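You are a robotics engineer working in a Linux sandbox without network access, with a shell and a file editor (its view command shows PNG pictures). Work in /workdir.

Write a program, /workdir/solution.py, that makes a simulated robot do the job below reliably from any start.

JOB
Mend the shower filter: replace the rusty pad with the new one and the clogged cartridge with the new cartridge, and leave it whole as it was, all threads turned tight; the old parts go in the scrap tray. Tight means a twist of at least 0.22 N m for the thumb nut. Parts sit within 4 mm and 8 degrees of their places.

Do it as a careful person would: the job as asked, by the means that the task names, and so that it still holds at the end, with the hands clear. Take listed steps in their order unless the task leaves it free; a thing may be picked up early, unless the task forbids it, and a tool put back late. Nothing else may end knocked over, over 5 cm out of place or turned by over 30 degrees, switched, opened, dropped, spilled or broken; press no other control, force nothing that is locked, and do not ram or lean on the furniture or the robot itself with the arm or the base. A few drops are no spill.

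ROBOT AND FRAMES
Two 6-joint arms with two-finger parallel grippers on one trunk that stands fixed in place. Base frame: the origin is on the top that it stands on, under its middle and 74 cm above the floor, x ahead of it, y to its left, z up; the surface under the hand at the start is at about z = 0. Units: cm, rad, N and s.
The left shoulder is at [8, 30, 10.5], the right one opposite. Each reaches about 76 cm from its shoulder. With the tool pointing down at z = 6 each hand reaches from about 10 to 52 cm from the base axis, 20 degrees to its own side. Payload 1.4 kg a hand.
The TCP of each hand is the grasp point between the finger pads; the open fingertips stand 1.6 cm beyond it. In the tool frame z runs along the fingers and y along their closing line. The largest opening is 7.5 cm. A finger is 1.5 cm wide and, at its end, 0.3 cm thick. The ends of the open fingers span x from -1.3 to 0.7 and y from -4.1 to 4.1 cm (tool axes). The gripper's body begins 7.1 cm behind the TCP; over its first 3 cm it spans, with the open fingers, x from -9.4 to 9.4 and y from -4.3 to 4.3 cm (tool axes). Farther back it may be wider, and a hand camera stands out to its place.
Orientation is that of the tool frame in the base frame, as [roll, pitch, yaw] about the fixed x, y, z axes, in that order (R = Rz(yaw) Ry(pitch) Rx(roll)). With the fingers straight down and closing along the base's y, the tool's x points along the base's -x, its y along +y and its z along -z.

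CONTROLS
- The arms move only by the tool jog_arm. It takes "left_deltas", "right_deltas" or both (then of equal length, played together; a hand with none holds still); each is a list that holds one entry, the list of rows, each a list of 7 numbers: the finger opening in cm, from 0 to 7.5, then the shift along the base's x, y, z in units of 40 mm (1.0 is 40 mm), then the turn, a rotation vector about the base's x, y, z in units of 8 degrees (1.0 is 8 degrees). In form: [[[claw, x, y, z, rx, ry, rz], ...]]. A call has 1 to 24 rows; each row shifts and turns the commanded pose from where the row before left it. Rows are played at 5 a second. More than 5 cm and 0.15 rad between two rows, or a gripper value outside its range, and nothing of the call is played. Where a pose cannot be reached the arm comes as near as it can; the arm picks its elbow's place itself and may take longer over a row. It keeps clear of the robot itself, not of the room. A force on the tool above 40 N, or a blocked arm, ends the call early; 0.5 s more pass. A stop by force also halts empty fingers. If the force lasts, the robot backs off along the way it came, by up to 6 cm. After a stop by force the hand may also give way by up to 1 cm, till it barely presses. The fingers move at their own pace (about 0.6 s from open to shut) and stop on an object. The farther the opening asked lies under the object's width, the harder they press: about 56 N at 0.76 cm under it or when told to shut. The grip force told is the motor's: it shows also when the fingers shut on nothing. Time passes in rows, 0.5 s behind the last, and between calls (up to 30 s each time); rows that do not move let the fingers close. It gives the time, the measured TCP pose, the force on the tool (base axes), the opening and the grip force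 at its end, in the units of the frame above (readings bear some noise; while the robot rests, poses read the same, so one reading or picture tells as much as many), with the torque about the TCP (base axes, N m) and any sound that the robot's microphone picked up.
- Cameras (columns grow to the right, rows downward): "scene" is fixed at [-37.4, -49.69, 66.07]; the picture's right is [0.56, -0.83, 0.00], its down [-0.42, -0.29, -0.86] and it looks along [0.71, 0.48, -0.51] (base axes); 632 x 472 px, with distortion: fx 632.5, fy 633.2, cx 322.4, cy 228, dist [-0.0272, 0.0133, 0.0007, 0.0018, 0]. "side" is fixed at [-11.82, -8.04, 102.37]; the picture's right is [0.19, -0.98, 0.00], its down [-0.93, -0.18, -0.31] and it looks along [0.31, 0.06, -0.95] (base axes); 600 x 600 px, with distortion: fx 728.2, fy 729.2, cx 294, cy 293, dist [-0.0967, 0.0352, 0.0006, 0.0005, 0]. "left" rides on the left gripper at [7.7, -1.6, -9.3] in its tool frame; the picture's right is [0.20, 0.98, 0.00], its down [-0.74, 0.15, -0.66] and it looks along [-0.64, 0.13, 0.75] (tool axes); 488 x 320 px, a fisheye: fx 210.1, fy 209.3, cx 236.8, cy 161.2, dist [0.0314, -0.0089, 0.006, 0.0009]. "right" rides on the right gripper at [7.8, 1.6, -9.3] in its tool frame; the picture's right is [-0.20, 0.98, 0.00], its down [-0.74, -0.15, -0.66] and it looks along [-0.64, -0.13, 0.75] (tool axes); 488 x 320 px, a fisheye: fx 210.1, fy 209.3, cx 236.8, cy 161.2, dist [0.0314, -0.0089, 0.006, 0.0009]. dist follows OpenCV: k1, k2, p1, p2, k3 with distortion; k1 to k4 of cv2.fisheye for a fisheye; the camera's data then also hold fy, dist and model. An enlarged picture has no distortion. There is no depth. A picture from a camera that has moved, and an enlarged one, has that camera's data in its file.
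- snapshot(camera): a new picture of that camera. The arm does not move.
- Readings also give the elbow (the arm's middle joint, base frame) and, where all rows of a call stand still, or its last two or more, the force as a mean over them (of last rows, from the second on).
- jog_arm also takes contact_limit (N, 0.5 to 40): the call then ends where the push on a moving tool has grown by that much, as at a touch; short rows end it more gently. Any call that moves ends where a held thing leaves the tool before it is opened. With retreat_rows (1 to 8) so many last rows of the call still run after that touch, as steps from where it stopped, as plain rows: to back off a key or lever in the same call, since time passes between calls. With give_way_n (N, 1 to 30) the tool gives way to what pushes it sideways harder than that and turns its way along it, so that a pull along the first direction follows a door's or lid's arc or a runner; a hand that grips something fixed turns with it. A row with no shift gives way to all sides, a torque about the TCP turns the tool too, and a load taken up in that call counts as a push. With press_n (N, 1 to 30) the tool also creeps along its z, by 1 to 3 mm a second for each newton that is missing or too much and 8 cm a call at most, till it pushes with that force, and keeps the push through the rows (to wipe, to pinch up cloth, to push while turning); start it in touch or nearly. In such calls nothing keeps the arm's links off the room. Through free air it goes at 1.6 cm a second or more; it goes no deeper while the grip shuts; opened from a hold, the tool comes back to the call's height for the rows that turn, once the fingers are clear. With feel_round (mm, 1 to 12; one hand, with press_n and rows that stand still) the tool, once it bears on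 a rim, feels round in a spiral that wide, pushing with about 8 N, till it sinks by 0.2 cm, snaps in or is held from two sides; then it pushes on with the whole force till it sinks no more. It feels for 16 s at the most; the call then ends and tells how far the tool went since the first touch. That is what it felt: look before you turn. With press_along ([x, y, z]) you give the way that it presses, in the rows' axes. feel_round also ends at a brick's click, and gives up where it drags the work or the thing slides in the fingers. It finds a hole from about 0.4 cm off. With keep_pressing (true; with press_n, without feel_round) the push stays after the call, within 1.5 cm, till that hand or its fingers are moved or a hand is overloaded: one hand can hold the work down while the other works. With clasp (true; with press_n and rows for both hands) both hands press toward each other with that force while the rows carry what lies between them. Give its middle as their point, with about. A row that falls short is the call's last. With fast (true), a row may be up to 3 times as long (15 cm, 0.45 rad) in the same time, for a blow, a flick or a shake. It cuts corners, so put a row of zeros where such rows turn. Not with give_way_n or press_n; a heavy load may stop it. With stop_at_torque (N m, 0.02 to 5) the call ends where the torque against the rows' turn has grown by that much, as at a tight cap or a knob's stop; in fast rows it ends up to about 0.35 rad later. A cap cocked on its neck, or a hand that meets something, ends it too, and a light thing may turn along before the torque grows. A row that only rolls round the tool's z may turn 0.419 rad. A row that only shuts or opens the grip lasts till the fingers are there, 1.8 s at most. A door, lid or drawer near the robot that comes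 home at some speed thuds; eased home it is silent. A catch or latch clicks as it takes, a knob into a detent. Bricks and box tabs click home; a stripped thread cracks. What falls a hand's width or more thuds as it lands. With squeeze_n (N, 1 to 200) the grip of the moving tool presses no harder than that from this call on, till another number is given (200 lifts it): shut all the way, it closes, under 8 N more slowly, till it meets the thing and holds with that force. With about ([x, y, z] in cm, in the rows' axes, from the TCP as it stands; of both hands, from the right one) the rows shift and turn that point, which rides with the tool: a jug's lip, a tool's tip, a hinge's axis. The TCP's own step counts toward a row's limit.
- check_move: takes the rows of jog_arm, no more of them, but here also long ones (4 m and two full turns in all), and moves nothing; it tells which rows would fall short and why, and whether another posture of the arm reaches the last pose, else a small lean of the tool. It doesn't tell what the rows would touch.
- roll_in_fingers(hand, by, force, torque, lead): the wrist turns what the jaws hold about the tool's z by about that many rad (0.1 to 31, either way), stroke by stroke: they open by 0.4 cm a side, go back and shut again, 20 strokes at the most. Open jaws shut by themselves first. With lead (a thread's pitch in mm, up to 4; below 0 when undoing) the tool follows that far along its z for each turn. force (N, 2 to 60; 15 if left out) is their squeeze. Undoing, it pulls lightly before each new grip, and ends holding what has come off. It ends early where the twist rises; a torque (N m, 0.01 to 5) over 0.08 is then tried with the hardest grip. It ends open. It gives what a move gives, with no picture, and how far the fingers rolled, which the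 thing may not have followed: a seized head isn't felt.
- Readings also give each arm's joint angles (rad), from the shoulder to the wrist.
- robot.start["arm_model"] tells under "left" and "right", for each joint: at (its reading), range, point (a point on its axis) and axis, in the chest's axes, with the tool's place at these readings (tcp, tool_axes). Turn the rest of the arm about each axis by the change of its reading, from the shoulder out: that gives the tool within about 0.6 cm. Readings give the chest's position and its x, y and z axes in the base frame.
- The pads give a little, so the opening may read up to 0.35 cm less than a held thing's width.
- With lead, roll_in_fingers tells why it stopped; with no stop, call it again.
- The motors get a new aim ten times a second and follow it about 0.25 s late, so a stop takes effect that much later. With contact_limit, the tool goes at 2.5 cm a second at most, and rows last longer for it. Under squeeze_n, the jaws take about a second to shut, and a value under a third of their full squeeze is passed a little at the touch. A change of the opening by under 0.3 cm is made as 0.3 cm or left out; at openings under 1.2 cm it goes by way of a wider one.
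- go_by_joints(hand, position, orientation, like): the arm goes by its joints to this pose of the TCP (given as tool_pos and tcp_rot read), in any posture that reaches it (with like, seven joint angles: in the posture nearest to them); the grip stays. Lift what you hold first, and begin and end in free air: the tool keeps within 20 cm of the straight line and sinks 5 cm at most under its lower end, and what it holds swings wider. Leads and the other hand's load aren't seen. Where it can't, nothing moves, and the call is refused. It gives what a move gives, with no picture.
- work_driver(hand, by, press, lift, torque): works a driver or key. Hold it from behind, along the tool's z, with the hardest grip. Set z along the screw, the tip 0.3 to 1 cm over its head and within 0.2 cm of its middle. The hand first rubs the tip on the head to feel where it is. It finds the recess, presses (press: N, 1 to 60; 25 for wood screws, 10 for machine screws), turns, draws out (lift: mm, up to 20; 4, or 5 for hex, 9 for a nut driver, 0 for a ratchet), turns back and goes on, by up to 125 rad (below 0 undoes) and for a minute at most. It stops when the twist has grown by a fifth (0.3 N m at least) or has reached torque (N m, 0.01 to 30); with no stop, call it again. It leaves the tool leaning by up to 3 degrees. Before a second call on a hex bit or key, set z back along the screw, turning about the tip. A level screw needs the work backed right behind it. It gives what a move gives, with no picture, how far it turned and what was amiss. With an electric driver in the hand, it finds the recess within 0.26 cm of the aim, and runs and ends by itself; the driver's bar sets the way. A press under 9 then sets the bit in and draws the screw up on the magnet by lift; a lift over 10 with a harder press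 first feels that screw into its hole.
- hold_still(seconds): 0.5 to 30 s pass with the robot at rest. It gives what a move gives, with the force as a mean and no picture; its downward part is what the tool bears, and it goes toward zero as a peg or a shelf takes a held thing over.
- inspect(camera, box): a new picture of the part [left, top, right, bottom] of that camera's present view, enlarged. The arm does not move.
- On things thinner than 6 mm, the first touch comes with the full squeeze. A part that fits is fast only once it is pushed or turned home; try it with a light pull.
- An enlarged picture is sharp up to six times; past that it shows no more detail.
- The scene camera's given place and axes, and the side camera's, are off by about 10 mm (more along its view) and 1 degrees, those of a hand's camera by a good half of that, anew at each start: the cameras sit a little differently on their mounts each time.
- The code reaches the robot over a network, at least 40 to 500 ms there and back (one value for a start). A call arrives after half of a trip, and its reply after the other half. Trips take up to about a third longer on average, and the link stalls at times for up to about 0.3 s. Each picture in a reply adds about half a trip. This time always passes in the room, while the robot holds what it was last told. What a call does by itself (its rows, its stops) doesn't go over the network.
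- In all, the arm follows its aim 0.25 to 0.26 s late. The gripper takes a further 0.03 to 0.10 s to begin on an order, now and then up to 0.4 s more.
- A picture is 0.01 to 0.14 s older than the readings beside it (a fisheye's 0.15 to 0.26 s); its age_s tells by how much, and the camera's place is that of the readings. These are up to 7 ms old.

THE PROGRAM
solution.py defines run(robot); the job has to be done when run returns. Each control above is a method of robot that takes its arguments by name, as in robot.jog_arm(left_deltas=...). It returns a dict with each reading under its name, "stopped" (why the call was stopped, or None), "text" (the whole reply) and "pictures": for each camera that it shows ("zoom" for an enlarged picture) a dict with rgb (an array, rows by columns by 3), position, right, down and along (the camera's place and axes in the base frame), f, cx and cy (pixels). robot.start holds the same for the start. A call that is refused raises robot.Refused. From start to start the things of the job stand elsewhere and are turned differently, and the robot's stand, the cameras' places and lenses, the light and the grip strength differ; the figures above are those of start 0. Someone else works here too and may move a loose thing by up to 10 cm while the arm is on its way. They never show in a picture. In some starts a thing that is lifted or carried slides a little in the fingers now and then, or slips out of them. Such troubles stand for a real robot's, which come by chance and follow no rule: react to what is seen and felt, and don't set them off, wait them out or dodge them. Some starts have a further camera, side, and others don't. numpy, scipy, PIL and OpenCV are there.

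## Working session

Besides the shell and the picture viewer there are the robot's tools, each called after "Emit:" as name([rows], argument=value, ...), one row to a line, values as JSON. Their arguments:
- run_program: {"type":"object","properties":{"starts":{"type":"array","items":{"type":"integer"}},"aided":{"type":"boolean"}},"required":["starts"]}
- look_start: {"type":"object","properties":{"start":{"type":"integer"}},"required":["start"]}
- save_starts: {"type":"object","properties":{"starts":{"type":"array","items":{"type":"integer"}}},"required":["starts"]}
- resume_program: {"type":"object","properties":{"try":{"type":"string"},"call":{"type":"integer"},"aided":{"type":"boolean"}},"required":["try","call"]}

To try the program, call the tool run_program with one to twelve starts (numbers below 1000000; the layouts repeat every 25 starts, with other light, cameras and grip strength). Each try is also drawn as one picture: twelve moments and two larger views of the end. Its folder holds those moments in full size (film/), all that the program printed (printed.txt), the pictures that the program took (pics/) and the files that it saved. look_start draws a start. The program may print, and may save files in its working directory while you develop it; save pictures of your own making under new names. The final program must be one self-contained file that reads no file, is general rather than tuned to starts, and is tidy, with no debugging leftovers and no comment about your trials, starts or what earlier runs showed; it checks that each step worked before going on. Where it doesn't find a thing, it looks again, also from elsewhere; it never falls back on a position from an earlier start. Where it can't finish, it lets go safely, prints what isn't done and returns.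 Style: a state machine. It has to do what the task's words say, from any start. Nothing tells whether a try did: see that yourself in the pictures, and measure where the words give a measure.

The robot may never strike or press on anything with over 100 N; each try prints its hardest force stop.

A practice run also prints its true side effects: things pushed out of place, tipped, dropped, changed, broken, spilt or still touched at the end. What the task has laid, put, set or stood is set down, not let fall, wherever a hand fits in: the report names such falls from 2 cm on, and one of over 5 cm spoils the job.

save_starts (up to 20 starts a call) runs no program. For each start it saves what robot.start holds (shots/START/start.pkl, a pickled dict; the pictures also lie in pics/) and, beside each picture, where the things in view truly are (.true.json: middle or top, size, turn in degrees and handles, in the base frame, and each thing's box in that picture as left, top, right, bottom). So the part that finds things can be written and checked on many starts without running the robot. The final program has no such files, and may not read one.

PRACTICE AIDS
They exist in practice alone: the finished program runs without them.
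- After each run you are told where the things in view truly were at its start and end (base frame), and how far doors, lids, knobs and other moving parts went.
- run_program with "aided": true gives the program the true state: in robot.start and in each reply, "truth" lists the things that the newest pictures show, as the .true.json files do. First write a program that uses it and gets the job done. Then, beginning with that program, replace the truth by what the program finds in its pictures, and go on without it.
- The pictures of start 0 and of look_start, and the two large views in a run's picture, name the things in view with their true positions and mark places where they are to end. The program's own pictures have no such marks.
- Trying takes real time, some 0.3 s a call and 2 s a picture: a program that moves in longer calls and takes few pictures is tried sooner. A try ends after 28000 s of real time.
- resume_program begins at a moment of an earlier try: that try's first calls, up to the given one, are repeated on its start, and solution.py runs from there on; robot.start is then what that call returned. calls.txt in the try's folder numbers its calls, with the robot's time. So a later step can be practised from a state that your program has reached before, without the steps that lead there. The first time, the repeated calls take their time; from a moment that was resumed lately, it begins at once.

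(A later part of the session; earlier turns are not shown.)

```bash
cd /workdir/dev && cat src/40_models.py src/50_room.py src/60_arm.py
```

```text
# ---------------------------------------------------------------- what the things look like

def puck(radius, bottom, top, chamfer=0.07):
    return [(radius - chamfer, bottom), (radius, bottom + chamfer), (radius, top - chamfer), (radius - chamfer, top)]


def plate_edges(eye, cylinders, count=20):
    pieces, bevel = [], 0.12
    for outward, half, side in (((1, 0, 0), 4.5, 5.0), ((-1, 0, 0), 4.5, 5.0),
                                ((0, 1, 0), 5.0, 4.5), ((0, -1, 0), 5.0, 4.5)):
        outward = np.array(outward, float)
        corner = outward * (half - bevel) + UP * (bevel if eye @ outward > half else 0.6 - bevel)
        along = np.cross(UP, outward)
        normal = unit(np.cross(along, eye - corner))
        middle = corner + bevel * normal
        pieces.append(line(middle - side * along, middle + side * along, normal, count, 0.05))
    edges = joined(pieces, "slate").clear_of(eye, [(3.75, 0.6, 4.1), *cylinders])
    under_ports = np.abs(edges.points[:, 0] + (eye[0] - edges.points[:, 0]) * 2.0 / eye[2]) < 1.6
    return edges.only(~under_ports)


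def crown_model(eye):
    """The round upper end of the whole filter: nut, ring and disc."""
    nut, ring = (1.85, 15.55, 17.0), (1.35, 14.2, 15.1)
    return [joined(outline(puck(1.77, 15.6, 16.9, 0.1), eye, 20, 2), "dark"),
            joined(outline(puck(1.3, 14.2, 15.1), eye, 20, 2), "red").clear_of(eye, [nut]),
            joined(outline(puck(2.25, 12.0, 13.2), eye, 20, 2), "green").clear_of(eye, [nut, ring])]


def whole_filter_model(eye):
    nut = (1.85, 15.55, 17.0)
    return [plate_edges(eye, [(3.0, 4.0, 14.2), nut]),
            joined(outline(puck(1.77, 15.6, 16.9, 0.1), eye, 48, 4), "dark", 0.5).clear_of(eye, []),
            joined(outline(puck(1.3, 14.2, 15.1), eye, 48, 4), "red").clear_of(eye, [nut])]


def tray_model(eye):
    pieces = []
    for quarter in range(4):
        outward, along = about_z(quarter * np.pi / 2).T[:2]
        facing = eye @ outward > 7.5
        middle = outward * (7.3 if facing else 7.5) + UP * (0.2 if facing else 2.9)
        pieces.append(line(middle - 7 * along, middle + 7 * along, unit(np.cross(along, eye - middle)), 12))
    return [joined(pieces, "yellow")]


def leaflet_model(eye):
    """The leaflet's printed face; its own x points away from the reader."""
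    a, b, c, d = (-9.65, 21, 0.1), (-9.65, -21, 0.1), (5.5, -21, 26.5), (5.5, 21, 26.5)
    return [joined([line(a, b, (-0.5, 0, -0.87), 14, 0.03), line(b, c, (0, -1, 0), 10, 0.04),
                    line(c, d, (0.5, 0, 0.87), 14, 0.03), line(d, a, (0, 1, 0), 10, 0.04)], "paper")]


def finger_model(width):
    pieces = []
    for s in (-1, 1):
        def at(x, y, z):
            return x, s * (width / 2 + y), z
        front, back, outer = at(0.514, 0.06, 1.63), at(-0.77, 0.06, 1.6), at(0.514, 0.33, 1.57)
        bend = at(0.514, 0.816, -1.125)
        pieces += [line(front, back, (0, -s, 0.3), 5), line(back, at(-3.39, 0.133, -1.5), (0, -s, 0), 14),
                   line(outer, bend, (0, s, 0), 12), line(bend, at(0.514, 2.22, -4.5), (0, s, 0), 12),
                   line(at(0.514, 0.09, 1.57), at(0.514, 0.3, 1.57), (0.3, 0, 1), 4)]
    edges = joined(pieces, "dark")
    return lambda eye: [edges]


def rim(radius, z, eye, count, near, sense=1):
    """The half of a circle that is near the eye, or far from it."""
    points, along, outward = circle(radius, z, count, sense)
    facing = points[:, :2] @ unit(eye[:2]) / radius
    keep = facing > 0.2 if near else facing < -0.2
    return points[keep], along[keep], outward[keep]


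def hole(radius, z, eye, count, channel="bright", weight=0.5):
    """A bore's mouth, which shows only from its own side."""
    edges = joined([circle(radius, z, count // 3, -1)], channel, weight)
    return edges.only(np.full(len(edges.points), eye[2] > z + 0.2 * length(eye[:2])))


def nut_model(eye, count=48):
    return [joined(outline(puck(1.77, 0.5, 1.8, 0.1), eye, count, count // 12), "dark"),
            hole(0.42, 1.75, eye, count, weight=1.0)]


def ring_model(eye, count=48):
    return [joined(outline(puck(1.3, 0, 0.9), eye, count, count // 12), "red"), hole(0.5, 0.87, eye, count, "any")]


def disc_model(eye, count=48):
    return [joined(outline(puck(2.21, 0, 1.2), eye, count, count // 12), "green"), hole(0.5, 1.17, eye, count)]


def bell_top(eye, count):
    top = joined(outline(puck(2.55, 0, 10.15), eye, count, 0), "tint")
    return top.only(top.points[:, 2] > 5)


def bell_model(eye, count=48):
    return [joined([rim(2.92, 0, eye, count, True), *flanks(2.88, 1, 9, eye, count // 4)], "dark"),
            joined([rim(2.55, 0, eye, count, True)], "tint"), bell_top(eye, count)]


def held_bell_model(eye, count=48):
    """The fingers hide the bell's sides, but off the table the far half of its rim shows through it."""
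    return [joined([rim(2.92, 0, eye, count, True), rim(2.5, 0, eye, count, False, -1)], "tint"), bell_top(eye, count)]


def cartridge_model(eye, count=48):
    foot = joined(outline(puck(2.2, 0, 0.5), eye, count, 1), "blue")
    return [joined(outline(puck(2.2, 5.5, 6.0), eye, count, 1), "blue"), hole(0.5, 5.97, eye, count),
            foot.clear_of(eye, [(2.05, 0.5, 5.5), (2.25, 5.5, 6.0)])]


def new_pad_model(eye, count=48):
    return [joined([circle(2.13, 1.97, count)], "bright"), hole(0.5, 1.97, eye, count, weight=1.0)]


def rusty_pad_model(eye, count=48):
    return [joined(outline(puck(2.15, 0, 2), eye, count, count // 12), "any"), hole(0.5, 1.97, eye, count, weight=1.0)]


def squashed(model, scale):
    return lambda eye: [Edges(e.points * scale, e.along * scale, e.outward, e.channel, e.weight) for e in model(eye)]


# ---------------------------------------------------------------- what stands in the way

@dataclass
class Post:
    """An upright cylinder that stands on the table."""
    pos: np.ndarray
    radius: float
    top: float

    def distance(self, points):
        out, above = length(points[..., :2] - self.pos[:2]) - self.radius, points[..., 2] - self.top
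        return np.hypot(np.maximum(out, 0), np.maximum(above, 0)) + np.minimum(np.maximum(out, above), 0)


class Block:
    """A convex body, given in its own frame by its faces (outward normal, a point on the face)."""

    def __init__(self, faces, rot, pos):
        normals, points = (np.array(column, float) for column in zip(*faces))
        self.normals = unit(normals) @ rot.T
        self.levels = (self.normals * (points @ rot.T + pos)).sum(1)

    def distance(self, points):
        return (points @ self.normals.T - self.levels).max(-1)

    def hides(self, points, eye):
        near, far = self.normals @ eye - self.levels, points @ self.normals.T - self.levels
        crossing = near / np.where(np.abs(near - far) < 1e-9, 1e-9, near - far)
        first = np.where(near > 0, np.where(far < 0, crossing, np.inf), 0).max(-1)
        return first < np.where((near <= 0) & (far > 0), crossing, 1).min(-1)


@dataclass
class Balls:
    centres: np.ndarray
    radii: np.ndarray

    def distance(self, points):
        return (length(points[..., None, :] - self.centres) - self.radii).min(-1)

    def hides(self, points, eye):
        return (length(np.cross(unit(points - eye)[..., None, :], self.centres - eye)) < self.radii).any(-1)


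def box(low, high, yaw, pos):
    return Block([(-axis, low) for axis in np.eye(3)] + [(axis, high) for axis in np.eye(3)], about_z(yaw), pos)


def leaflet_block(yaw, pos):
    low, high = (-10, -21.5, 0), (10, 21.5, 26.8)
    faces = [(-axis, low) for axis in np.eye(3)] + [(axis, high) for axis in np.eye(3)]
    return Block(faces + [((-26.5, 0, 15.15), low)], about_z(yaw), pos)


def hand_blocks(width, rot, pos):
    """What may hide things from the hand's camera: the gripper's body and the two fingers."""
    body = Block([((0, 0, 1), (0, 0, -6.8)), ((1, 0, 0), (1.2, 0, 0)), ((-1, 0, 0), (-10, 0, 0)), ((0, 0, -1), (0, 0, -15)),
                  ((0, 1, 0), (0, 5.5, 0)), ((0, -1, 0), (0, -5.5, 0))], rot, pos)
    return [body] + [Block([((0, -s, 0), (0, s * width / 2, 0)), ((1, 0, 0), (0.65, 0, 0)), ((0, 0, 1), (0, 0, 1.75)),
                   ((-3.1, 0, 2.63), (-0.9, 0, 1.65)), ((0, s, 0.3), (0, s * (width / 2 + 0.42), 1.6))], rot, pos)
            for s in (-1, 1)]


def hand_balls(width, camera_y):
    """Balls (x, y, z, radius) in the tool's frame that fill fingers, gripper and camera."""
    finger = [(0.25, 0.17, 1.3, 0.33), (-0.55, 0.17, 1.3, 0.33), (0.05, 0.3, 0.1, 0.55), (-1.6, 0.3, -0.1, 0.55),
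              (-0.1, 0.5, -1.5, 0.7), (-3.0, 0.6, -1.9, 0.75), (-0.5, 1.0, -3.8, 1.2), (-5.2, 1.0, -3.7, 1.2),
              (-8.3, 1.0, -4.7, 1.2)]
    balls = [(x, s * (width / 2 + y), z, radius) for x, y, z, radius in finger for s in (-1, 1)]
    balls += [(x, y, -7.7, 1.9) for x in (-1.2, -4.45, -7.7) for y in (-2.7, 0, 2.7)]
    balls += [(-4.45, 0, -12, 3.2), (-4.45, 0, -16.4, 3.8), (1, camera_y / 2, -12.4, 1.2), (4.5, camera_y, -11.8, 1.5),
              (8.5, camera_y, -10.2, 2.4)]
    return np.array(balls)


def cheapest_path(nodes, scale, unease, blocked):
    """A chain of free straight legs from the first node to the second; legs are tested only as they are wanted."""
    points = nodes * scale
    spans = length(points[:, None] - points) + 1e-6
    costs, free = spans ** 1.1 * (1 + unease[:, None] + unease) + 2, set()
    for _ in range(120):
        totals, previous = dijkstra(costs, indices=1, return_predecessors=True)
        if not np.isfinite(totals[0]):
            return None
        path = [0]
        while path[-1] != 1:
            path.append(previous[path[-1]])
        for a, b in set(zip(path, path[1:])) - free:
            steps = np.linspace(nodes[a], nodes[b], int(spans[a, b] / 1.2) + 2)
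            hits = steps[blocked(steps)]
            if len(hits):
                away = length(points - hits[len(hits) // 2] * scale)
                costs *= np.where((away[:, None] + away) ** 2 - spans ** 2 < 4 * 2.5 ** 2, 1.6, 1)
                costs[a, b] = costs[b, a] = np.inf
            else:
                free.add((a, b))
        if free >= set(zip(path, path[1:])):
            return nodes[path]
    return None


# ---------------------------------------------------------------- an arm

OPEN = 7.5
HARDEST = 200
CLEARANCE = 1.8
JOINT_MARGIN = 0.02
DRAG = np.array([3.0, 6.0, 5.0, 3.5, 4.5, 3.5]) * 1e-3     # how far friction holds each joint behind its aim
STANCE_SCALE = np.array([30, 1, 1, 12, 15, 15])
LEVERS = np.array([35, 35, 30, 18, 14, 10])               # about how far each joint moves the hand for one rad
NO_LOAD = np.zeros((0, 4))


class Arm:
    """An arm with its hand camera. A posture is its six joint readings; a stance is the (bearing, radius, height,
    yaw, tilt, lean) of its tool about its foot, the yaw being counted from the bearing."""

    def __init__(self, robot, side, obstacles):
        self.robot, self.side, self.obstacles = robot, side, obstacles
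        self.chain = Chain(robot.start, side)
        self.foot = at_height(self.chain.points[0], 0)
        self.inward = -np.sign(self.foot[1])
        self.q, self.slack, self.drag = self.chain.zero, np.zeros(6), np.zeros(6)
        self.claw, self.load, self.load_width = OPEN, NO_LOAD, 0.0
        self.random = np.random.default_rng(0)
        self.note(robot.start)
        self.visited, self.shunned = [self.q], []
        self.lens = robot.start["pictures"][side]
        view = View(self.lens)
        self.calibration = Calibration(self.chain, (view.eye - self.read_pos) @ self.read_rot, view.axes @ self.read_rot)

    # ---- readings

    def note(self, reply):
        def reading(name):
            return np.array(reply[f"{self.side}_{name}"], float)
        self.read_pos, self.read_rot = reading("tool_pos"), Rotation.from_euler("xyz", reading("tcp_rot")).as_matrix()
        q = solve_joints(self.chain.walk, self.read_pos, self.read_rot, reading("joint angles")[JOINTS])[0]
        self.q, self.slack = q, np.clip(self.slack + (q - self.q) / 0.004, -1, 1)
        self.width, self.torque = float(reading("width")), reading("torque")
        self.force = reading("mean force" if f"{self.side}_mean force" in reply else "force")

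    def walk(self, q):
        return self.calibration.walk(q, self.slack)

    def pose(self):
        return self.walk(self.q)[:2]

    # ---- pictures

    def view(self, picture, load=NO_LOAD):
        (pos, rot), (eye, axes) = self.pose(), self.calibration.mount()
        view = View(picture, pos + rot @ eye, axes @ rot.T)
        blocks = [*hand_blocks(self.width, rot, pos), Balls(load[:, :3] @ rot.T + pos, 1.35 * load[:, 3])]
        view.blocked = lambda points: np.any([block.hides(points, view.eye) for block in blocks], 0)
        return view

    def snapshot(self):
        return self.view(self.robot.snapshot(camera=self.side)["pictures"][self.side], self.load).mask_hand()

    def zoom(self, point, radius):
        """An enlarged picture of what lies within radius of the point."""
        view = self.view(self.lens)
        half = max(25.0, view.f * np.arctan(radius / length(point - view.eye)))
        size = np.array(view.rgb.shape[1::-1])
        middle = np.clip(view.project(point), 20, size - 20)
        frame = [int(v) for v in (*np.maximum(middle - half, 0), *np.minimum(middle + half, size))]
        return self.view(self.robot.inspect(camera=self.side, box=frame)["pictures"]["zoom"])

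    # ---- stances

    def stance(self, pos, rot):
        away = pos - self.foot
        turned = inverse(about_z(heading(away))) @ rot @ DOWN
        angles = Rotation.from_matrix(turned.reshape(-1, 3, 3)).as_euler("ZYX").reshape(pos.shape) * [1, 1, -1]
        return np.concatenate([np.stack([heading(away), length(away[..., :2]), pos[..., 2]], -1), angles], -1)

    def pose_at(self, stances):
        bearing, radius, z, yaw, tilt, lean = np.moveaxis(stances, -1, 0)
        pos = self.foot + np.stack([radius * np.cos(bearing), radius * np.sin(bearing), z], -1)
        return pos, tool_rot(bearing + yaw, tilt, lean)

    def yaw_at(self, point):
        """The tool's yaw, counted from the point's bearing."""
        return wrap(heading(self.pose()[1][:, 1]) - np.pi / 2 - heading(point - self.foot))

    def reach(self, stances):
        """The joint readings at these stances, and how far they stay from the joints' limits."""
        guess = np.broadcast_to(self.chain.zero, stances.shape) * [0, 1, 1, 1, 1, 0]
        guess[..., [0, 5]] = stances[..., [0, 3]] * np.sign(self.chain.axes[[0, 5], 2])
        q, solved = solve_joints(self.walk, *self.pose_at(stances), guess)
        return q, np.where(solved, self.chain.margin(q), -1.0)

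    def limb_balls(self, joints, upper_arm):
        """The centres of the balls that fill the upper arm, or the forearm and wrist."""
        ends = [(1, 2, 6)] if upper_arm else [(2, 3, 6), (3, 4, 2)]
        return np.concatenate([joints[..., a, None, :] + np.linspace(0, 1, count)[:, None]
                               * (joints[..., b, None, :] - joints[..., a, None, :]) for a, b, count in ends], -2)

    def hand(self, width=None, load=None):
        balls = hand_balls(self.width if width is None else width, self.calibration.eye[1])
        return np.vstack([balls, self.load if load is None else load])

    def body(self):
        """The arm as an obstacle."""
        pos, rot, joints, _ = self.walk(self.q)
        hand = self.hand()[self.hand()[:, 3] > 0.6]
        limbs = np.vstack([self.limb_balls(joints, True), self.limb_balls(joints, False)])
        return Balls(np.vstack([hand[:, :3] @ rot.T + pos, limbs]), np.r_[hand[:, 3] + 1.5, np.full(len(limbs), 6.0)])

    def gap(self, q, obstacles, hand=None):
        """The gap of hand and forearm to the obstacles, and of the hand to its own upper arm."""
        hand = self.hand() if hand is None else hand
        pos, rot, joints, _ = self.walk(q)
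        centres = hand[:, :3] @ inverse(rot) + pos[..., None, :]
        upper_arm, forearm = self.limb_balls(joints, True), self.limb_balls(joints, False)
        gap = (length(centres[..., None, :] - upper_arm[..., None, :, :]).min(-1) - hand[:, 3] - 4.0).min(-1)
        centres, radii = np.concatenate([centres, forearm], -2), np.r_[hand[:, 3], np.full(forearm.shape[-2], 4.2)]
        for obstacle in obstacles:
            gap = np.minimum(gap, (obstacle.distance(centres) - radii).min(-1))
        return gap

    def clearance(self, stances, obstacles, hand=None):
        """The gap and the joints' margin at these stances."""
        q, margin = self.reach(stances)
        return self.gap(q, obstacles, hand), margin

    def viewpoints(self, target, radius, distances, careful=False):
        """Free stances from which the camera has what lies within radius of the target in the clear part of its
        picture. A careful arm stays high and near its foot."""
        low, high = ([-0.9, 16, 18, -1, -0.5, 0], [0.9, 21, 27, 1, 0.2, 0]) if careful else (
            [-0.9, 15, 14, -2, -0.65, 0], [0.9, 45, 30, 2, 0.4, 0])
        stances = self.random.uniform(low, high, (25000, 6)) + heading(target - self.foot) * np.eye(6)[0]
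        (pos, rot), (eye, axes) = self.pose_at(stances), self.calibration.mount()
        sight = apply(axes @ inverse(rot), target - pos - apply(rot, eye))
        (across, up), half = np.arctan2(sight[:, :2] * [1, -1], sight[:, 2:]).T, np.arctan(radius / length(sight))
        stances = stances[(np.abs(across) + half < deg(45)) & (up + half < deg(42)) & (up - half / 2 > deg(4))
                          & (length(sight) > distances[0]) & (length(sight) < distances[1])][:600]
        if len(stances):
            gap, margin = self.clearance(stances, self.obstacles(self))
            stances = stances[(gap > (4.5 if careful else 3)) & (margin > 0.06)]
        return stances

    def posture(self, stances):
        """The joint readings at these stances, or as near them as the joints allow."""
        return np.clip(self.reach(stances)[0], self.chain.low + JOINT_MARGIN, self.chain.high - JOINT_MARGIN)

    def route(self, goal):
        """Postures that lead to the goal's clear of everything; a load is kept low and upright where it can be."""
        ends, obstacles = np.array([self.q, goal]), self.obstacles(self)
        gaps, (first, last) = self.gap(ends, obstacles), self.stance(*self.walk(ends)[:2])
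        if gaps[1] < 0:
            raise Trouble(f"the {self.side} arm cannot go there")

        def blocked(q):
            away = length((q[:, None] - ends) * LEVERS)
            return self.gap(q, obstacles) < np.minimum(CLEARANCE, (gaps - 0.15 + 0.15 * away).min(1))

        for count, scatter in ((0, 0.0), (200, 0.6), (400, 1.0), (600, 1.5), (900, 1.5)):
            nodes = ends
            if count:
                mixes = 1.6 * self.random.random((count, 1)) + self.random.normal(-0.3, 0.25, (count, 6))
                noise = self.random.normal(0, scatter, (count, 6)) * [0.22, 7, 8, 0.6, 0.3, 0]
                noise[:, 2] = np.abs(noise[:, 2])
                stances = first + np.clip(mixes, 0, 1) * (last - first) + noise * (self.random.random((count, 6)) < 0.6)
                stances[::6, 2], stances[::6, 4] = self.random.uniform(18, 26, len(stances[::6])), deg(-25)
                postures = self.posture(stances)
                nodes = np.vstack([ends, postures[~blocked(postures)]])
            stances = self.stance(*self.walk(nodes)[:2])
            unease = (0.04 * stances[:, 2] + length(stances[:, 4:] - last[4:])) * bool(len(self.load))
            path = cheapest_path(nodes, LEVERS, unease, blocked)
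            if path is not None:
                return path
        raise Trouble(f"the {self.side} arm finds no free way")

    # ---- motion

    def jog(self, rows, **limits):
        """Plays rows of (shift, turn); returns why the robot stopped them, if it did."""
        rows = [[float(self.claw), *map(float, row[:3] / 4), *map(float, row[3:] / deg(8))] for row in rows]
        for i in range(0, len(rows), 24):
            reply = self.robot.jog_arm(**{self.side + "_deltas": [rows[i:i + 24]]}, **limits)
            self.note(reply)
            if len(self.load) and self.width < self.load_width - 0.7:
                self.load = NO_LOAD
                raise Trouble(f"the {self.side} hand has lost its load")
            if reply["stopped"]:
                return reply["stopped"]
        return None

    def follow(self, q, step=3.0, turn_step=0.12, rest=1, **limits):
        """Goes through closely spaced postures, of which the first is about the present one, easing in and out."""
        q = np.vstack([self.q, np.clip(q, self.chain.low, self.chain.high)])
        pos, rot = self.chain.walk(q)[:2]
        spans = np.maximum(length(np.diff(pos, axis=0)) / step, length(turn_of(rot[1:] @ inverse(rot[:-1]))) / turn_step)
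        times = np.r_[0, np.cumsum(spans)]
        count = int(times[-1]) + (3 if times[-1] > 2 else 1)
        pace = np.minimum(np.minimum(np.arange(1, count + 1), np.arange(count, 0, -1)), 2.5)
        moments = np.r_[0, np.cumsum(pace)] / pace.sum() * times[-1]
        q = np.stack([np.interp(moments, times, column) for column in q.T], -1)
        drags = [self.drag]
        for change in np.diff(q, axis=0):
            drags.append(np.clip(drags[-1] + 2 * change, -DRAG, DRAG))
        pos, rot = self.chain.walk(q + drags - self.drag)[:2]
        self.drag = drags[-1]
        rows = np.c_[np.diff(pos, axis=0), turn_of(rot[1:] @ inverse(rot[:-1]))]
        return self.jog(np.vstack([rows, np.zeros((rest, 6))]), **limits)

    def trace(self, pos, rot, **options):
        """Goes through closely spaced poses."""
        return self.follow(solve_joints(self.walk, pos, rot, self.reach(self.stance(pos, rot))[0])[0], **options)

    def line(self, pos, rot=None, **options):
        """Goes straight to a pose."""
        here, facing = self.pose()
        swing = np.zeros(3) if rot is None else turn_of(rot @ facing.T)
        shares = np.linspace(0, 1, int(length(pos - here) + 10 * length(swing)) + 2)[:, None]
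        return self.trace(here + shares * (pos - here), turn(shares * swing) @ facing, **options)

    def settle(self, pos, rot, tolerance=0.1, tries=6):
        """Corrects what the soft joints have left undone."""
        for _ in range(tries):
            here, facing = self.pose()
            if length((pos - here) * [1, 1, 0.6]) < tolerance and length(turn_of(rot @ facing.T)) < 0.01 + 0.1 * tolerance:
                break
            self.line(pos, rot, step=1.5, rest=0)

    def reach_for(self, pos, rot=None, **options):
        """Goes straight to a pose, where nothing should stop it."""
        stopped = self.line(pos, rot, **options)
        if stopped:
            raise Trouble(f"the {self.side} arm was stopped: {stopped}")

    def shift(self, way, **options):
        self.reach_for(self.pose()[0] + way, **options)

    def rise(self, height, **options):
        self.shift(height * UP, **options)

    def lower(self, pos, rot):
        """Goes down to a pose a stretch at a time, and no farther once something holds the hand back."""
        for stretches in range(int((self.pose()[0][2] - pos[2]) / 2.5) + 1, 0, -1):
            aim = at_height(pos, pos[2] + (self.pose()[0][2] - pos[2]) * (stretches - 1) / stretches)
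            if self.line(aim, rot, step=1.3) or self.pose()[0][2] > aim[2] + 0.7:
                self.shunned.append(self.stance(pos, rot))
                raise Trouble(f"something holds the {self.side} hand back")

    def touch_down(self, depth):
        """Sinks in small steps until the hand falls behind its aim, then takes its weight off again; tells whether
        it touched within depth."""
        self.rise(-0.5, rest=0)
        start = self.pose()[0][2]
        for sunk in np.arange(0.3, depth - 0.5, 0.3):
            self.rise(-0.3, rest=0)
            behind = self.pose()[0][2] - (start - sunk)
            if behind > 0.3:
                self.rise(behind, rest=0)
                return True
        return False

    def swing(self, axis, yaw, rise=0.0, **options):
        """Goes round an upright axis to this yaw."""
        pos, rot = self.pose()
        shares = np.linspace(0, 1, 30)
        turns = about_z(shares * (yaw - self.yaw_at(axis)))
        return self.trace(axis + apply(turns, pos - axis) + np.outer(shares * rise, UP), turns @ rot, **options)

    def travel(self, pos, rot):
        self.travel_to(self.stance(pos, rot), 0.0)

    def travel_to(self, stance, near_enough=0.1):
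        goal = self.posture(stance)
        if np.abs(goal - self.q).max() > near_enough:
            corners = self.route(goal)
            postures = np.vstack([np.linspace(a, b, 25) for a, b in zip(corners, corners[1:])])
            stopped = self.follow(postures, step=2.5 if len(self.load) else 3.8)
            if stopped:
                raise Trouble(f"the {self.side} arm was stopped on its way: {stopped}")

    def grip(self, opening, squeeze=HARDEST):
        self.claw, self.load = min(opening, OPEN), NO_LOAD
        self.jog(np.zeros((1, 6)), squeeze_n=squeeze)
```

```bash
cd /workdir/dev && cat src/65_bench.py src/70_plan.py
```

```text
# ---------------------------------------------------------------- the parts, and the bench that they stand on

TIP = 16.3                  # the height of the rod's end
TRAY_FLOOR = 0.4
PITCH = 0.125
NUT_TRAVEL = 0.78           # from its seat to the end of the thread
YAWS = deg(np.r_[-135, -127.5, -120:121:15, 127.5, 135])
TABLE_MIDDLE, TABLE_SPAN = np.array([22.0, 0.0, 0.0]), (28, 54)
LEAFLET_MIDDLE, LEAFLET_SPAN = np.array([52.0, 0.0, 0.0]), (20, 32)
LOOKOUTS = [(0.6, 17, 22, 0, -0.31, 0), (1.25, 17, 22, 0, -0.31, 0), (-0.1, 17, 22, 0, -0.31, 0),
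            (-0.6, 19, 21, 0, -0.2, 0), (0.2, 20, 21, 0, -0.12, 0), (0.9, 20, 21, 0, -0.12, 0)]
REST = (-0.7, 20, 24, 0, -0.4, 0)


@dataclass
class Hold:
    """A part's pose in the tool's frame."""
    rot: np.ndarray
    pos: np.ndarray

    def tool(self, arm, base, yaw):
        """The tool's pose that stands the part upright on base; the yaw is counted from the base's bearing."""
        rot = about_z(heading(base - arm.foot) + yaw) @ self.rot.T
        return base - apply(rot, self.pos), rot


@dataclass(eq=False)
class Part:
    """A round part. Its base is the middle of its underside; its place is rod, table, tray, hand or unknown."""
    name: str
    model: object
    radius: float
    height: float
    seat: float             # the height of its base on the rod
    grip: float             # how far above its base the finger tips take it
    squeeze: float
    rod_tilts: tuple        # the tool's tilts, in degrees, that keep the gripper clear of the rod
    tilts: tuple
    place: str = "rod"
    base: np.ndarray = None
    soft: bool = False
    rusty: bool = None      # tells an old part from the new one of the same shape
    held_model: object = None
    gates: tuple = (TIP,)   # the heights of its base at which it may catch on its way down the rod

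    @property
    def opening(self):
        return 2 * self.radius + 1.7

    @property
    def size(self):
        return np.hypot(self.radius, self.height / 2)

    def hold(self, tilt):
        rot = tool_rot(0.0, deg(tilt)).T
        return Hold(rot, [-0.18 - 0.76 * deg(tilt), 0, 1.6] - self.grip * rot[:, 2])

    def hover(self, place):
        """How far above its grip the hand, full or empty, is clear of the place."""
        if place == "rod":
            return max(TIP + 1.3 - self.seat, self.height - self.grip + 1.6)
        return max(self.height - self.grip + 2.4, 4.6 if place == "tray" else 3.0)

    def balls(self, hold):
        """Balls in the tool's frame that fill the held part."""
        radius = min(self.radius, self.height / 2)
        centres = np.vstack([circle(self.radius - radius, z, 8)[0] for z in np.linspace(radius, self.height - radius, 3)])
        centres = np.unique(centres.round(3), axis=0)
        return np.c_[centres @ hold.rot.T + hold.pos, np.full(len(centres), radius)]


def lean_of(rot):
    return np.arccos(min(1.0, rot[2, 2]))


def look_at(arm, part, base, span):
    """Where a part that stands upright within span of base truly is, or None."""
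    view = arm.zoom(base + part.height / 2 * UP, 1.15 * part.size + span)
    start = slide(view, part.model, np.eye(3), base, span, frame=np.eye(3))
    fit = fit_edges(view, part.model, np.eye(3), start, [0.015, 0.015, 0.001, span, span, 0.3],
                    in_pixels(view, start, 0.3, 0.16, 0.09), (np.eye(3), base))
    good = fit.score > 0.55 and fit.count > 35 and lean_of(fit.rot) < deg(6) and abs(fit.pos[2] - base[2]) < 1.2
    return fit.pos if good else None


def look_in_fingers(arm, part, hold):
    """How the part now sits in the fingers, or None if the picture does not tell."""
    pos, rot = arm.pose()
    frame, base = rot @ hold.rot, pos + rot @ hold.pos
    view = arm.zoom(base + part.height / 2 * frame[:, 2], 1.2 * part.size + 0.8)
    model = squashed(part.held_model or part.model, [1, (arm.width + 0.1) / (2 * part.radius) if part.soft else 1, 1])
    both = np.kron(np.eye(2), frame)
    spread = both @ np.diag(np.array([0.03, 0.12, 0.001, 1.0, 0.12, 0.7]) ** 2) @ both.T
    pivot, fits = base + part.grip * frame[:, 2], []
    for angle, span in ((0, 0), (0, 1.2), (0.2, 1.2), (-0.2, 1.2), (0.4, 1.2), (-0.4, 1.2)):
        swing = turn(angle * frame[:, 1])
        start = pivot + swing @ (base - pivot)
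        if span:
            start = slide(view, model, swing @ frame, start, span, frame=frame.T[[0, 2, 1]])
        reaches = in_pixels(view, base, 0.3, 0.16, 0.09)
        fits.append(fit_edges(view, model, swing @ frame, start, spread, reaches, (frame, base)))
        if fits[-1].score > 0.78:
            break
    fit = max(fits, key=lambda each: each.score)
    return Hold(rot.T @ fit.rot, rot.T @ (fit.pos - pos)) if fit.score > (0.72 if part.held_model else 0.55) else None


def looks_rusty(view, part, base):
    """Whether the side of the part that faces the camera is brown."""
    wall = base + rim(part.radius - 0.15, 0.6 * part.height, view.eye - base, 24, True)[0][2:-2]
    red, _, blue = np.median(view.sample("any", view.project(wall)), 0)
    return red > 1.7 * blue


def find_square(view, model, centre, span, yaws, least, doubt=0.5):
    """The best fit of the tray or the leaflet to a picture, or None."""
    spread = [0.003, 0.003, 0.1, 1.5, 1.5, 0.1]
    fits = [fit_edges(view, model, about_z(yaw), pos, spread, in_pixels(view, pos, 2, 1, 0.6))
            for _, pos, yaw in scan(view, model, centre, span, 1.2, yaws, least)]
    fits = [fit for fit in fits if fit.score > 0.78 and fit.score * fit.count > 18 and fit.doubt() < doubt]
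    return max(fits, key=lambda fit: fit.score * fit.count, default=None)


def table_pose(fit):
    return at_height(fit.pos, heading(fit.rot[:, 0]))


class Bench:
    """What is known of the things on the table, and the looks that find it out."""

    def __init__(self, robot):
        self.arms = [Arm(robot, side, self.obstacles) for side in ("left", "right")]
        self.site = self.tray = self.leaflet = None       # each (x, y, yaw)
        self.site_spread, self.leaflet_fits = [4.0, 4.0, 0.15], []
        steep, back = (-25, -35), (20, 26)
        rigid, pad = (steep, steep + (-10,)), (back, steep + (-10,) + back)
        self.parts = [
            Part("thumb nut", nut_model, 1.8, 1.8, 15.1, 0.9, 45, *rigid),
            Part("sealing ring", ring_model, 1.3, 0.9, 14.2, 0.34, 18, *rigid),
            Part("filter bell", bell_model, 2.9, 10.2, 4.0, 5.5, 25, (-30, -38), (-30, -38, -15),
                 held_model=held_bell_model, gates=(13.2, 6.5)),
            Part("spreader disc", disc_model, 2.25, 1.2, 12.0, 0.38, 20, *rigid),
            Part("clogged cartridge", cartridge_model, 2.2, 6.0, 6.0, 3.8, 18, *rigid, rusty=True),
            Part("rusty pad", rusty_pad_model, 2.15, 2.0, 4.0, 0.45, 5, *pad, soft=True, rusty=True),
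            Part("new pad", new_pad_model, 2.15, 2.0, 4.0, 0.45, 5, *pad, "unknown", soft=True, rusty=False),
            Part("new cartridge", cartridge_model, 2.2, 6.0, 6.0, 3.8, 18, *rigid, "unknown", rusty=False)]

    # ---- what stands where

    def on_rod(self, z):
        return at_height(self.site, z)

    def filter_body(self):
        if self.site is None:
            return []
        return [box((-4.5, -6, 0), (4.5, 6, 4), self.site[2], self.on_rod(0)), Post(self.site, 0.5, TIP),
                *[Post(self.site, part.radius, part.seat + part.height) for part in self.parts if part.place == "rod"]]

    def tray_body(self, hollow=False):
        if self.tray is None:
            return []
        low, middle = (7.0 if hollow else -7.5, -7.5, 0), at_height(self.tray, 0)
        return [box(low, (7.5, 7.5, 3), self.tray[2] + side * np.pi / 2, middle) for side in range(4 if hollow else 1)]

    def furniture(self):
        leaflet = [] if self.leaflet is None else [leaflet_block(self.leaflet[2], at_height(self.leaflet, 0))]
        shifts = [at_height(arm.calibration.foot_shift(), 0) for arm in self.arms]
        feet = [arm.foot + shift for arm, shift in zip(self.arms, shifts)]
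        plates = [box((-4.5, -10.5, 0), (4.5, 10.5, 6), 0.0, foot) for foot in feet]
        return [Post(np.mean(shifts, 0), 5.5, 80), *[Post(foot, 5, 12) for foot in feet], *plates, *leaflet]

    def loose(self, but=None):
        return [Post(part.base, part.radius + 0.3, part.base[2] + part.height) for part in self.parts
                if part.place in ("table", "tray") and part is not but]

    def obstacles(self, arm):
        return [Block([(UP, 0 * UP)], np.eye(3), 0 * UP), *self.furniture(), *self.filter_body(), *self.tray_body(),
                *self.loose(), *[other.body() for other in self.arms if other is not arm]]

    def go(self, arm, stance):
        """Takes the arm to a stance whose bearing counts toward the robot's middle."""
        arm.travel_to(np.array(stance) * [arm.inward, 1, 1, 1, 1, 1])

    def make_way(self, arm):
        for other in self.arms:
            if other is not arm:
                self.go(other, REST)

    # ---- calibration

    def recalibrate(self):
        site = np.zeros(3) if self.site is None else self.site
        site = calibrate([arm.calibration for arm in self.arms], site, self.site_spread)
        if self.site is not None:
            self.site = site

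    def fix_site(self):
        """From here on the filter is the landmark that everything else is measured from."""
        self.site_spread = [0.01, 0.01, 0.001]
        for part in self.parts:
            if part.place == "rod":
                part.base = self.on_rod(part.seat)

    def sight_fingers(self, arm):
        pos, rot = arm.pose()
        view, model = View(arm.zoom(pos + rot[:, 2], 5).lens, *arm.calibration.mount()), finger_model(OPEN)
        fit = fit_edges(view, model, np.eye(3), slide(view, model, np.eye(3), np.zeros(3), 1.6, 0.8), [0.01] * 3 + [0.7] * 3)
        if fit.score > 0.6:
            arm.calibration.add(None, None, view, fit, of_fingers=True)
            self.recalibrate()
        return fit.score > 0.6

    def sight_filter(self, arm, site=None):
        """Adds a sighting of the whole filter; the fewer the arm has, the farther it searches."""
        known = min(2, arm.calibration.count())
        site = self.site if site is None else site
        view, foot = arm.zoom(at_height(site, 8), (15, 12, 11)[known]), at_height(site, 0)
        starts = [turn(k * deg(4) * axis) for axis in np.eye(3) for k in (-1, 1)] if known < 2 else []
        if self.site is None:
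            starts += list(about_z(deg(np.arange(12, 180, 12))))
        best = None
        for start in [np.eye(3), *starts]:
            rot = start @ about_z(site[2])
            pos = slide(view, whole_filter_model, rot, foot, (8, 3, 1.5)[known], (4, 1.5, 0)[known])
            fit = fit_edges(view, whole_filter_model, rot, pos, [0.08] * 3 + [2] * 3, (14, 8, 4, 3))
            if best is None or fit.score > best.score:
                best = fit
            if best.score > 0.85:
                break
        if best.score < 0.72 or not min(best.shares) > 0.5:
            return False
        if self.site is None:
            self.site = at_height(best.pos + 8 * best.rot[:, 2], heading(best.rot[:, 0]))
        arm.calibration.add(arm.q, arm.slack, view, best)
        self.recalibrate()
        return True

    def find_filter(self):
        for stance in LOOKOUTS:
            for arm in self.arms:
                self.go(arm, stance)
                guesses = scan(arm.snapshot(), crown_model, TABLE_MIDDLE, (20, 30), 0.6)
                if any(self.sight_filter(arm, base) for _, base, _ in guesses):
                    return
                self.go(arm, LOOKOUTS[0])
        raise Trouble("the filter is nowhere to be seen")

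    def sight_all_round(self, arm, count, careful=False):
        """Adds sightings from postures that are as unlike each other as can be."""
        seen = 0
        for attempt in range(2 * count):
            stances = arm.viewpoints(self.on_rod(8), 9, (20, 55 if careful else 42), careful)
            if seen == count or not len(stances):
                break
            postures = arm.reach(stances)[0]
            novelty = length((postures[:, None] - arm.visited) * [2.5, 1, 1, 1, 1, 0.5]).min(1)
            if arm.calibration.count() == 0:
                novelty = np.minimum(novelty, 0.3 * attempt) - np.abs(stances[:, 3])
            arm.travel_to(stances[np.argmax(novelty - 0.12 * length(postures - arm.q))])
            arm.visited.append(arm.q)
            seen += self.sight_filter(arm)
        if arm.calibration.count() < 3:
            raise Trouble(f"the {arm.side} camera does not make out the filter")

    # ---- finding things

    def find_leaflet(self, view):
        """Takes the pose on which enough of its edges agree, in this picture and those before."""
        fit = find_square(view, leaflet_model, LEAFLET_MIDDLE, LEAFLET_SPAN, deg(np.arange(-32, 33, 4)), 0.2)
        if fit is not None:
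            self.leaflet_fits.append(fit)
            poses = np.array([table_pose(each) for each in self.leaflet_fits])
            weights = np.array([each.score ** 2 * each.count for each in self.leaflet_fits])
            weights = weights * (length((poses[:, None] - poses) * [1, 1, 25]) < 4)
            weights = weights[weights.sum(1).argmax()]
            if weights.sum() > 32:
                self.leaflet = np.average(poses, 0, weights)

    def find_tray(self, view, centre=TABLE_MIDDLE, span=TABLE_SPAN, doubt=0.5):
        fit = find_square(view, tray_model, at_height(centre, 0), span, deg(np.arange(-45, 45, 9)), 0.3, doubt)
        if fit is not None:
            self.tray = table_pose(fit)
        return fit is not None

    def search_tray(self):
        centre = at_height(self.tray, 0)
        if not self.look_round(centre, 12, lambda arm: self.find_tray(arm.snapshot(), centre, 13)):
            self.tray = None
            raise Trouble("the scrap tray is not where it was")

    def tray_shift(self, arm):
        """Sees the tray anew and tells how far it lies from where it was; what it holds has gone with it."""
        before, contents = self.tray, [part for part in self.parts if part.place == "tray"]
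        if not self.find_tray(arm.snapshot(), before, 13):
            self.search_tray()
        shift, swing = at_height(self.tray - before, 0), about_z(wrap(4 * (self.tray[2] - before[2])) / 4)
        for part in contents if length(shift) > 1.5 else ():
            part.base = at_height(self.tray, 0) + swing @ (part.base - at_height(before, 0))
        return shift

    def find_part(self, arm, view, part, centre=TABLE_MIDDLE, span=TABLE_SPAN):
        others = [*self.furniture(), *self.filter_body(), *self.loose(part)]
        for _, base, _ in scan(view, lambda eye: part.model(eye, 18), at_height(centre, 0), span, 0.45, least=0.42):
            if min(thing.distance(base + UP) for thing in others) < 0 or self.behind_leaflet(base + UP, view.eye):
                continue
            base = look_at(arm, part, base, 1.2)
            if base is not None and part.rusty in (None, looks_rusty(view, part, base)):
                part.base, part.place = base, "tray" if self.in_tray(base) else "table"
                return True
        return False

    def find_on_rod(self, arm, part):
        """Looks whether the part sits in its place; the nut may be anywhere on its thread."""
        travel = NUT_TRAVEL if part.model is nut_model else 0.0
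        seen = look_at(arm, part, self.on_rod(part.seat + travel / 2), 0.5)
        if seen is None or length(seen - self.on_rod(seen[2])) > 0.7 or seen[2] > part.seat + travel + 0.45:
            return False
        part.base, part.place = self.on_rod(np.clip(seen[2], part.seat, part.seat + travel)), "rod"
        return True

    def in_tray(self, point):
        return any(thing.distance(at_height(point, 1)) < 0 for thing in self.tray_body())

    def behind_leaflet(self, point, eye):
        return self.leaflet is not None and leaflet_block(self.leaflet[2], at_height(self.leaflet, 0)).hides(point, eye)

    def missing(self):
        names = [name for name, pose in (("leaflet", self.leaflet), ("scrap tray", self.tray)) if pose is None]
        return names + [part.name for part in self.parts if part.place == "unknown"]

    def look_round(self, centre, radius, finds):
        """Looks at a place from one viewpoint after another, until finds(arm) is true; tells whether it is."""
        for arm in sorted(self.arms, key=lambda each: length(each.pose()[0] - centre)):
            self.make_way(arm)
            stances, eyes = arm.viewpoints(centre, radius, (20, 42)), []
            for _ in range(3 if len(stances) else 0):
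                places = arm.pose_at(stances)[0]
                novelty = np.min([length(places - eye) for eye in eyes], 0) if eyes else 0
                best = np.argmax(novelty - 0.3 * length((stances - arm.stance(*arm.pose())) * STANCE_SCALE))
                eyes.append(places[best])
                arm.travel_to(stances[best])
                if finds(arm):
                    return True
        return False

    def search_near(self, part):
        """Looks for a part round the place where it last was, and first on the rod if that was there."""
        last = part.base
        if length(last - self.on_rod(last[2])) < 3.5:
            middle = self.on_rod(part.seat + part.height / 2)
            if self.look_round(middle, part.size + 2, lambda arm: self.find_on_rod(arm, part)):
                return
        self.look_round(at_height(last, 0), 9, lambda arm: self.find_part(arm, arm.snapshot(), part, last, 16))

    def survey(self):
        """Looks over the table from one lookout after another, until nothing is missing."""
        if not self.missing():
            return
        for lookouts in (LOOKOUTS[:3], LOOKOUTS[3:]):
            for arm in self.arms[::-1]:
                self.make_way(arm)
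                for stance in lookouts:
                    self.go(arm, stance)
                    view = arm.snapshot()
                    self.find_leaflet(view)
                    if self.tray is None:
                        self.find_tray(view, doubt=2.0)
                    for part in self.parts:
                        if part.place == "unknown":
                            self.find_part(arm, view, part)
                    if not self.missing():
                        return
        raise Trouble("not to be seen: " + ", ".join(self.missing()))


# ---------------------------------------------------------------- which hand takes a part, how, and where to

@dataclass
class Move:
    part: Part
    arm: Arm
    grasp: Hold             # as planned
    hold: Hold              # as last seen
    goal: str
    target: np.ndarray
    yaw: float = 0.0


@dataclass
class Stroke:
    ease: float
    low: float
    high: float
    entry: float            # the yaw at which the hand comes down on the nut and leaves it

    @property
    def span(self):
        return self.high - self.low


class Planner:
    def __init__(self, bench):
        self.bench, self.kept_free = bench, {}

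    def ease(self, arm, part, hold, bases, place, rise=None):
        """How well the hand gets at the part on each base from each of YAWS; minus infinity where it cannot."""
        bench = self.bench
        things = [*bench.furniture(), *bench.loose(part), *bench.tray_body(hollow=place == "tray")]
        things += [] if place == "rod" else bench.filter_body()
        heights = np.multiply.outer([0, rise or part.hover(place)], UP)[:, None, None]
        stances = arm.stance(*hold.tool(arm, bases[:, None] + heights, YAWS))
        gap, margin = (each.min(0) for each in arm.clearance(stances, things, arm.hand(part.opening, NO_LOAD)))
        ease = np.minimum(gap, 3.5) + np.interp(margin, [0, 0.04, 0.2], [-3, 0.4, 2]) - 0.3 * np.abs(YAWS)
        for stance in arm.shunned:
            ease -= 4 * (length((stances[0] - stance) * STANCE_SCALE) < 6)
        return np.where((gap > 0.6) & (margin > 0), ease, -np.inf)

    def best_yaw(self, arm, part, hold, base, place):
        if place == "rod" and part.model is nut_model:
            return self.stroke(arm, part, hold).entry
        ease = self.ease(arm, part, hold, base[None], place)[0]
        if np.isinf(ease.max()):
            raise Trouble(f"the {arm.side} hand cannot get there with the {part.name}")
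        return YAWS[ease.argmax()]

    def stroke(self, arm, nut, hold):
        """The best range of yaws, up to a third of a turn, through which the hand can turn the nut."""
        ease, entry = (self.ease(arm, nut, hold, self.bench.on_rod(nut.seat)[None], "rod", rise)[0] for rise in (1.3, None))
        ranges = [slice(i, i + steps + 1) for steps in range(3, 9) for i in range(len(YAWS) - steps)]
        worth = [min(ease[each].min(), entry[each].max()) + 0.6 * (len(YAWS[each]) - 9) for each in ranges]
        best = ranges[np.argmax(worth)]
        return Stroke(max(worth), YAWS[best][0], YAWS[best][-1], YAWS[best][entry[best].argmax()])

    def spots(self, part, place):
        """Where the part may be put in this place, and what each spot is worth."""
        bench = self.bench
        if place == "rod":
            return bench.on_rod(part.seat)[None], np.zeros(1)
        if place == "tray":
            offsets = np.mgrid[-3.2:3.3:1.6, -3.2:3.3:1.6, 0:1].reshape(3, -1).T
            spots = offsets @ about_z(bench.tray[2]).T + at_height(bench.tray, TRAY_FLOOR)
            room = np.min([np.full(len(spots), 9.0)] + [thing.distance(spots) for thing in bench.loose(part)], 0) - part.radius
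            first = not any(other.place == "tray" for other in bench.parts)
            return spots[room > 1], (0.5 * length(offsets) * (1 if first else -0.3))[room > 1]
        spots = np.mgrid[8:45:3.5, -42:43:3.5, 0:1].reshape(3, -1).T
        fixed = [*bench.furniture(), *bench.filter_body(), *bench.tray_body()]
        room = [thing.distance(spots + UP) - part.height / 2 for thing in fixed]
        kept = [post for other, post in self.kept_free.items() if other is not part and other.place == "rod"]
        room += [thing.distance(spots + UP) - max(part.height, thing.top) / 2 for thing in bench.loose(part) + kept]
        room = np.min(room, 0) - part.radius
        worth = 0.6 * np.minimum(room, 5.5) - 0.06 * length(spots - bench.on_rod(0))
        return spots[room > 1], worth[room > 1]

    def rate(self, part, bases, place, wanted):
        """The ease for each arm and tilt, as far as wanted, at each base."""
        table = np.full((2, len(part.tilts), len(bases)), -np.inf)
        for a, t in np.argwhere(wanted):
            arm, tilt = self.bench.arms[a], part.tilts[t]
            near = length(bases - arm.foot) < 60
            if place == "rod" and tilt not in part.rod_tilts or not near.any():
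                continue
            if place == "rod" and part.model is nut_model:
                table[a, t] = self.stroke(arm, part, part.hold(tilt)).ease
            else:
                table[a, t, near] = self.ease(arm, part, part.hold(tilt), bases[near], place).max(1)
        return table - 0.3 * np.arange(len(part.tilts))[:, None]

    def move(self, part, goal):
        """The move that takes the part to its goal or, where one grip cannot, to a spot where it is taken anew."""
        everything = np.ones((2, len(part.tilts)), bool)
        source = self.rate(part, part.base[None], part.place, everything)
        spots, worth = self.spots(part, goal)
        target = self.rate(part, spots, goal, np.isfinite(source[..., 0]) if goal == "table" else everything)
        options = source + target + worth
        if np.isinf(options.max(initial=-np.inf)) and goal != "table":
            target, goal = (target + worth).max(-1, keepdims=True, initial=-np.inf), "table"
            spots, worth = self.spots(part, goal)
            stage = self.rate(part, spots, goal, np.isfinite(np.maximum(source, target))[..., 0])
            options = source + stage + (stage + target).max((0, 1)) + worth
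        if np.isinf(options.max(initial=-np.inf)):
            return None
        a, t, spot = np.unravel_index(options.argmax(), options.shape)
        return Move(part, self.bench.arms[a], part.hold(part.tilts[t]), part.hold(part.tilts[t]), goal, spots[spot])

    def redirect(self, move, goal):
        """Gives a move whose part is in the hand the best spot that the hand gets to as it holds it now."""
        spots, worth = self.spots(move.part, goal)
        worth = worth + self.ease(move.arm, move.part, move.hold, spots, goal).max(1)
        if np.isinf(worth.max(initial=-np.inf)):
            raise Trouble(f"there is no room for the {move.part.name} on the {goal}")
        move.goal, move.target = goal, spots[worth.argmax()]

    def keep_room_for(self, part):
        move = self.move(part, "table")
        self.kept_free = {part: Post(move.target, part.radius, part.height)} if move else {}

    def working_stances(self, arm):
        """Stances over the whole filter that are like those in which the hand will work at the rod."""
        stances = []
        for part in self.bench.parts[0], self.bench.parts[5]:
            hold = part.hold(part.rod_tilts[-1 if part.soft else 0])
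            ease = self.ease(arm, part, hold, part.base[None], "rod")[0]
            sides = [YAWS < -0.5, YAWS > 0.5] + ([] if part.soft else [np.abs(YAWS) < 0.3])
            yaws = [YAWS[side][ease[side].argmax()] for side in sides if np.isfinite(ease[side].max())]
            stances += [arm.stance(*hold.tool(arm, self.bench.on_rod(TIP + 3), yaw)) for yaw in yaws]
        obstacles = self.bench.obstacles(arm)
        return [stance for stance in stances if np.greater(arm.clearance(stance, obstacles), (1, 0.01)).all()]

    def beside_rod(self, move):
        """A pose near the rod's end in which the held part shows against a clear background."""
        arm, over = move.arm, self.bench.on_rod(TIP + 1.3)
        pos, rot = move.hold.tool(arm, over, move.yaw)
        sides = apply(about_z(deg([0, 180, 90, 270])), unit(at_height(rot[:, 1], 0)))
        places = pos + (move.part.radius + 2.6) * sides
        gap, margin = arm.clearance(arm.stance(places, np.array([rot] * 4)), self.bench.obstacles(arm))
        ease = np.minimum(gap, 2) + 20 * np.minimum(margin, 0.1) - [0, 0, 0.8, 0.8] - 9 * ((gap < 0.3) | (margin < 0.02))
        return places[ease.argmax()], rot
```

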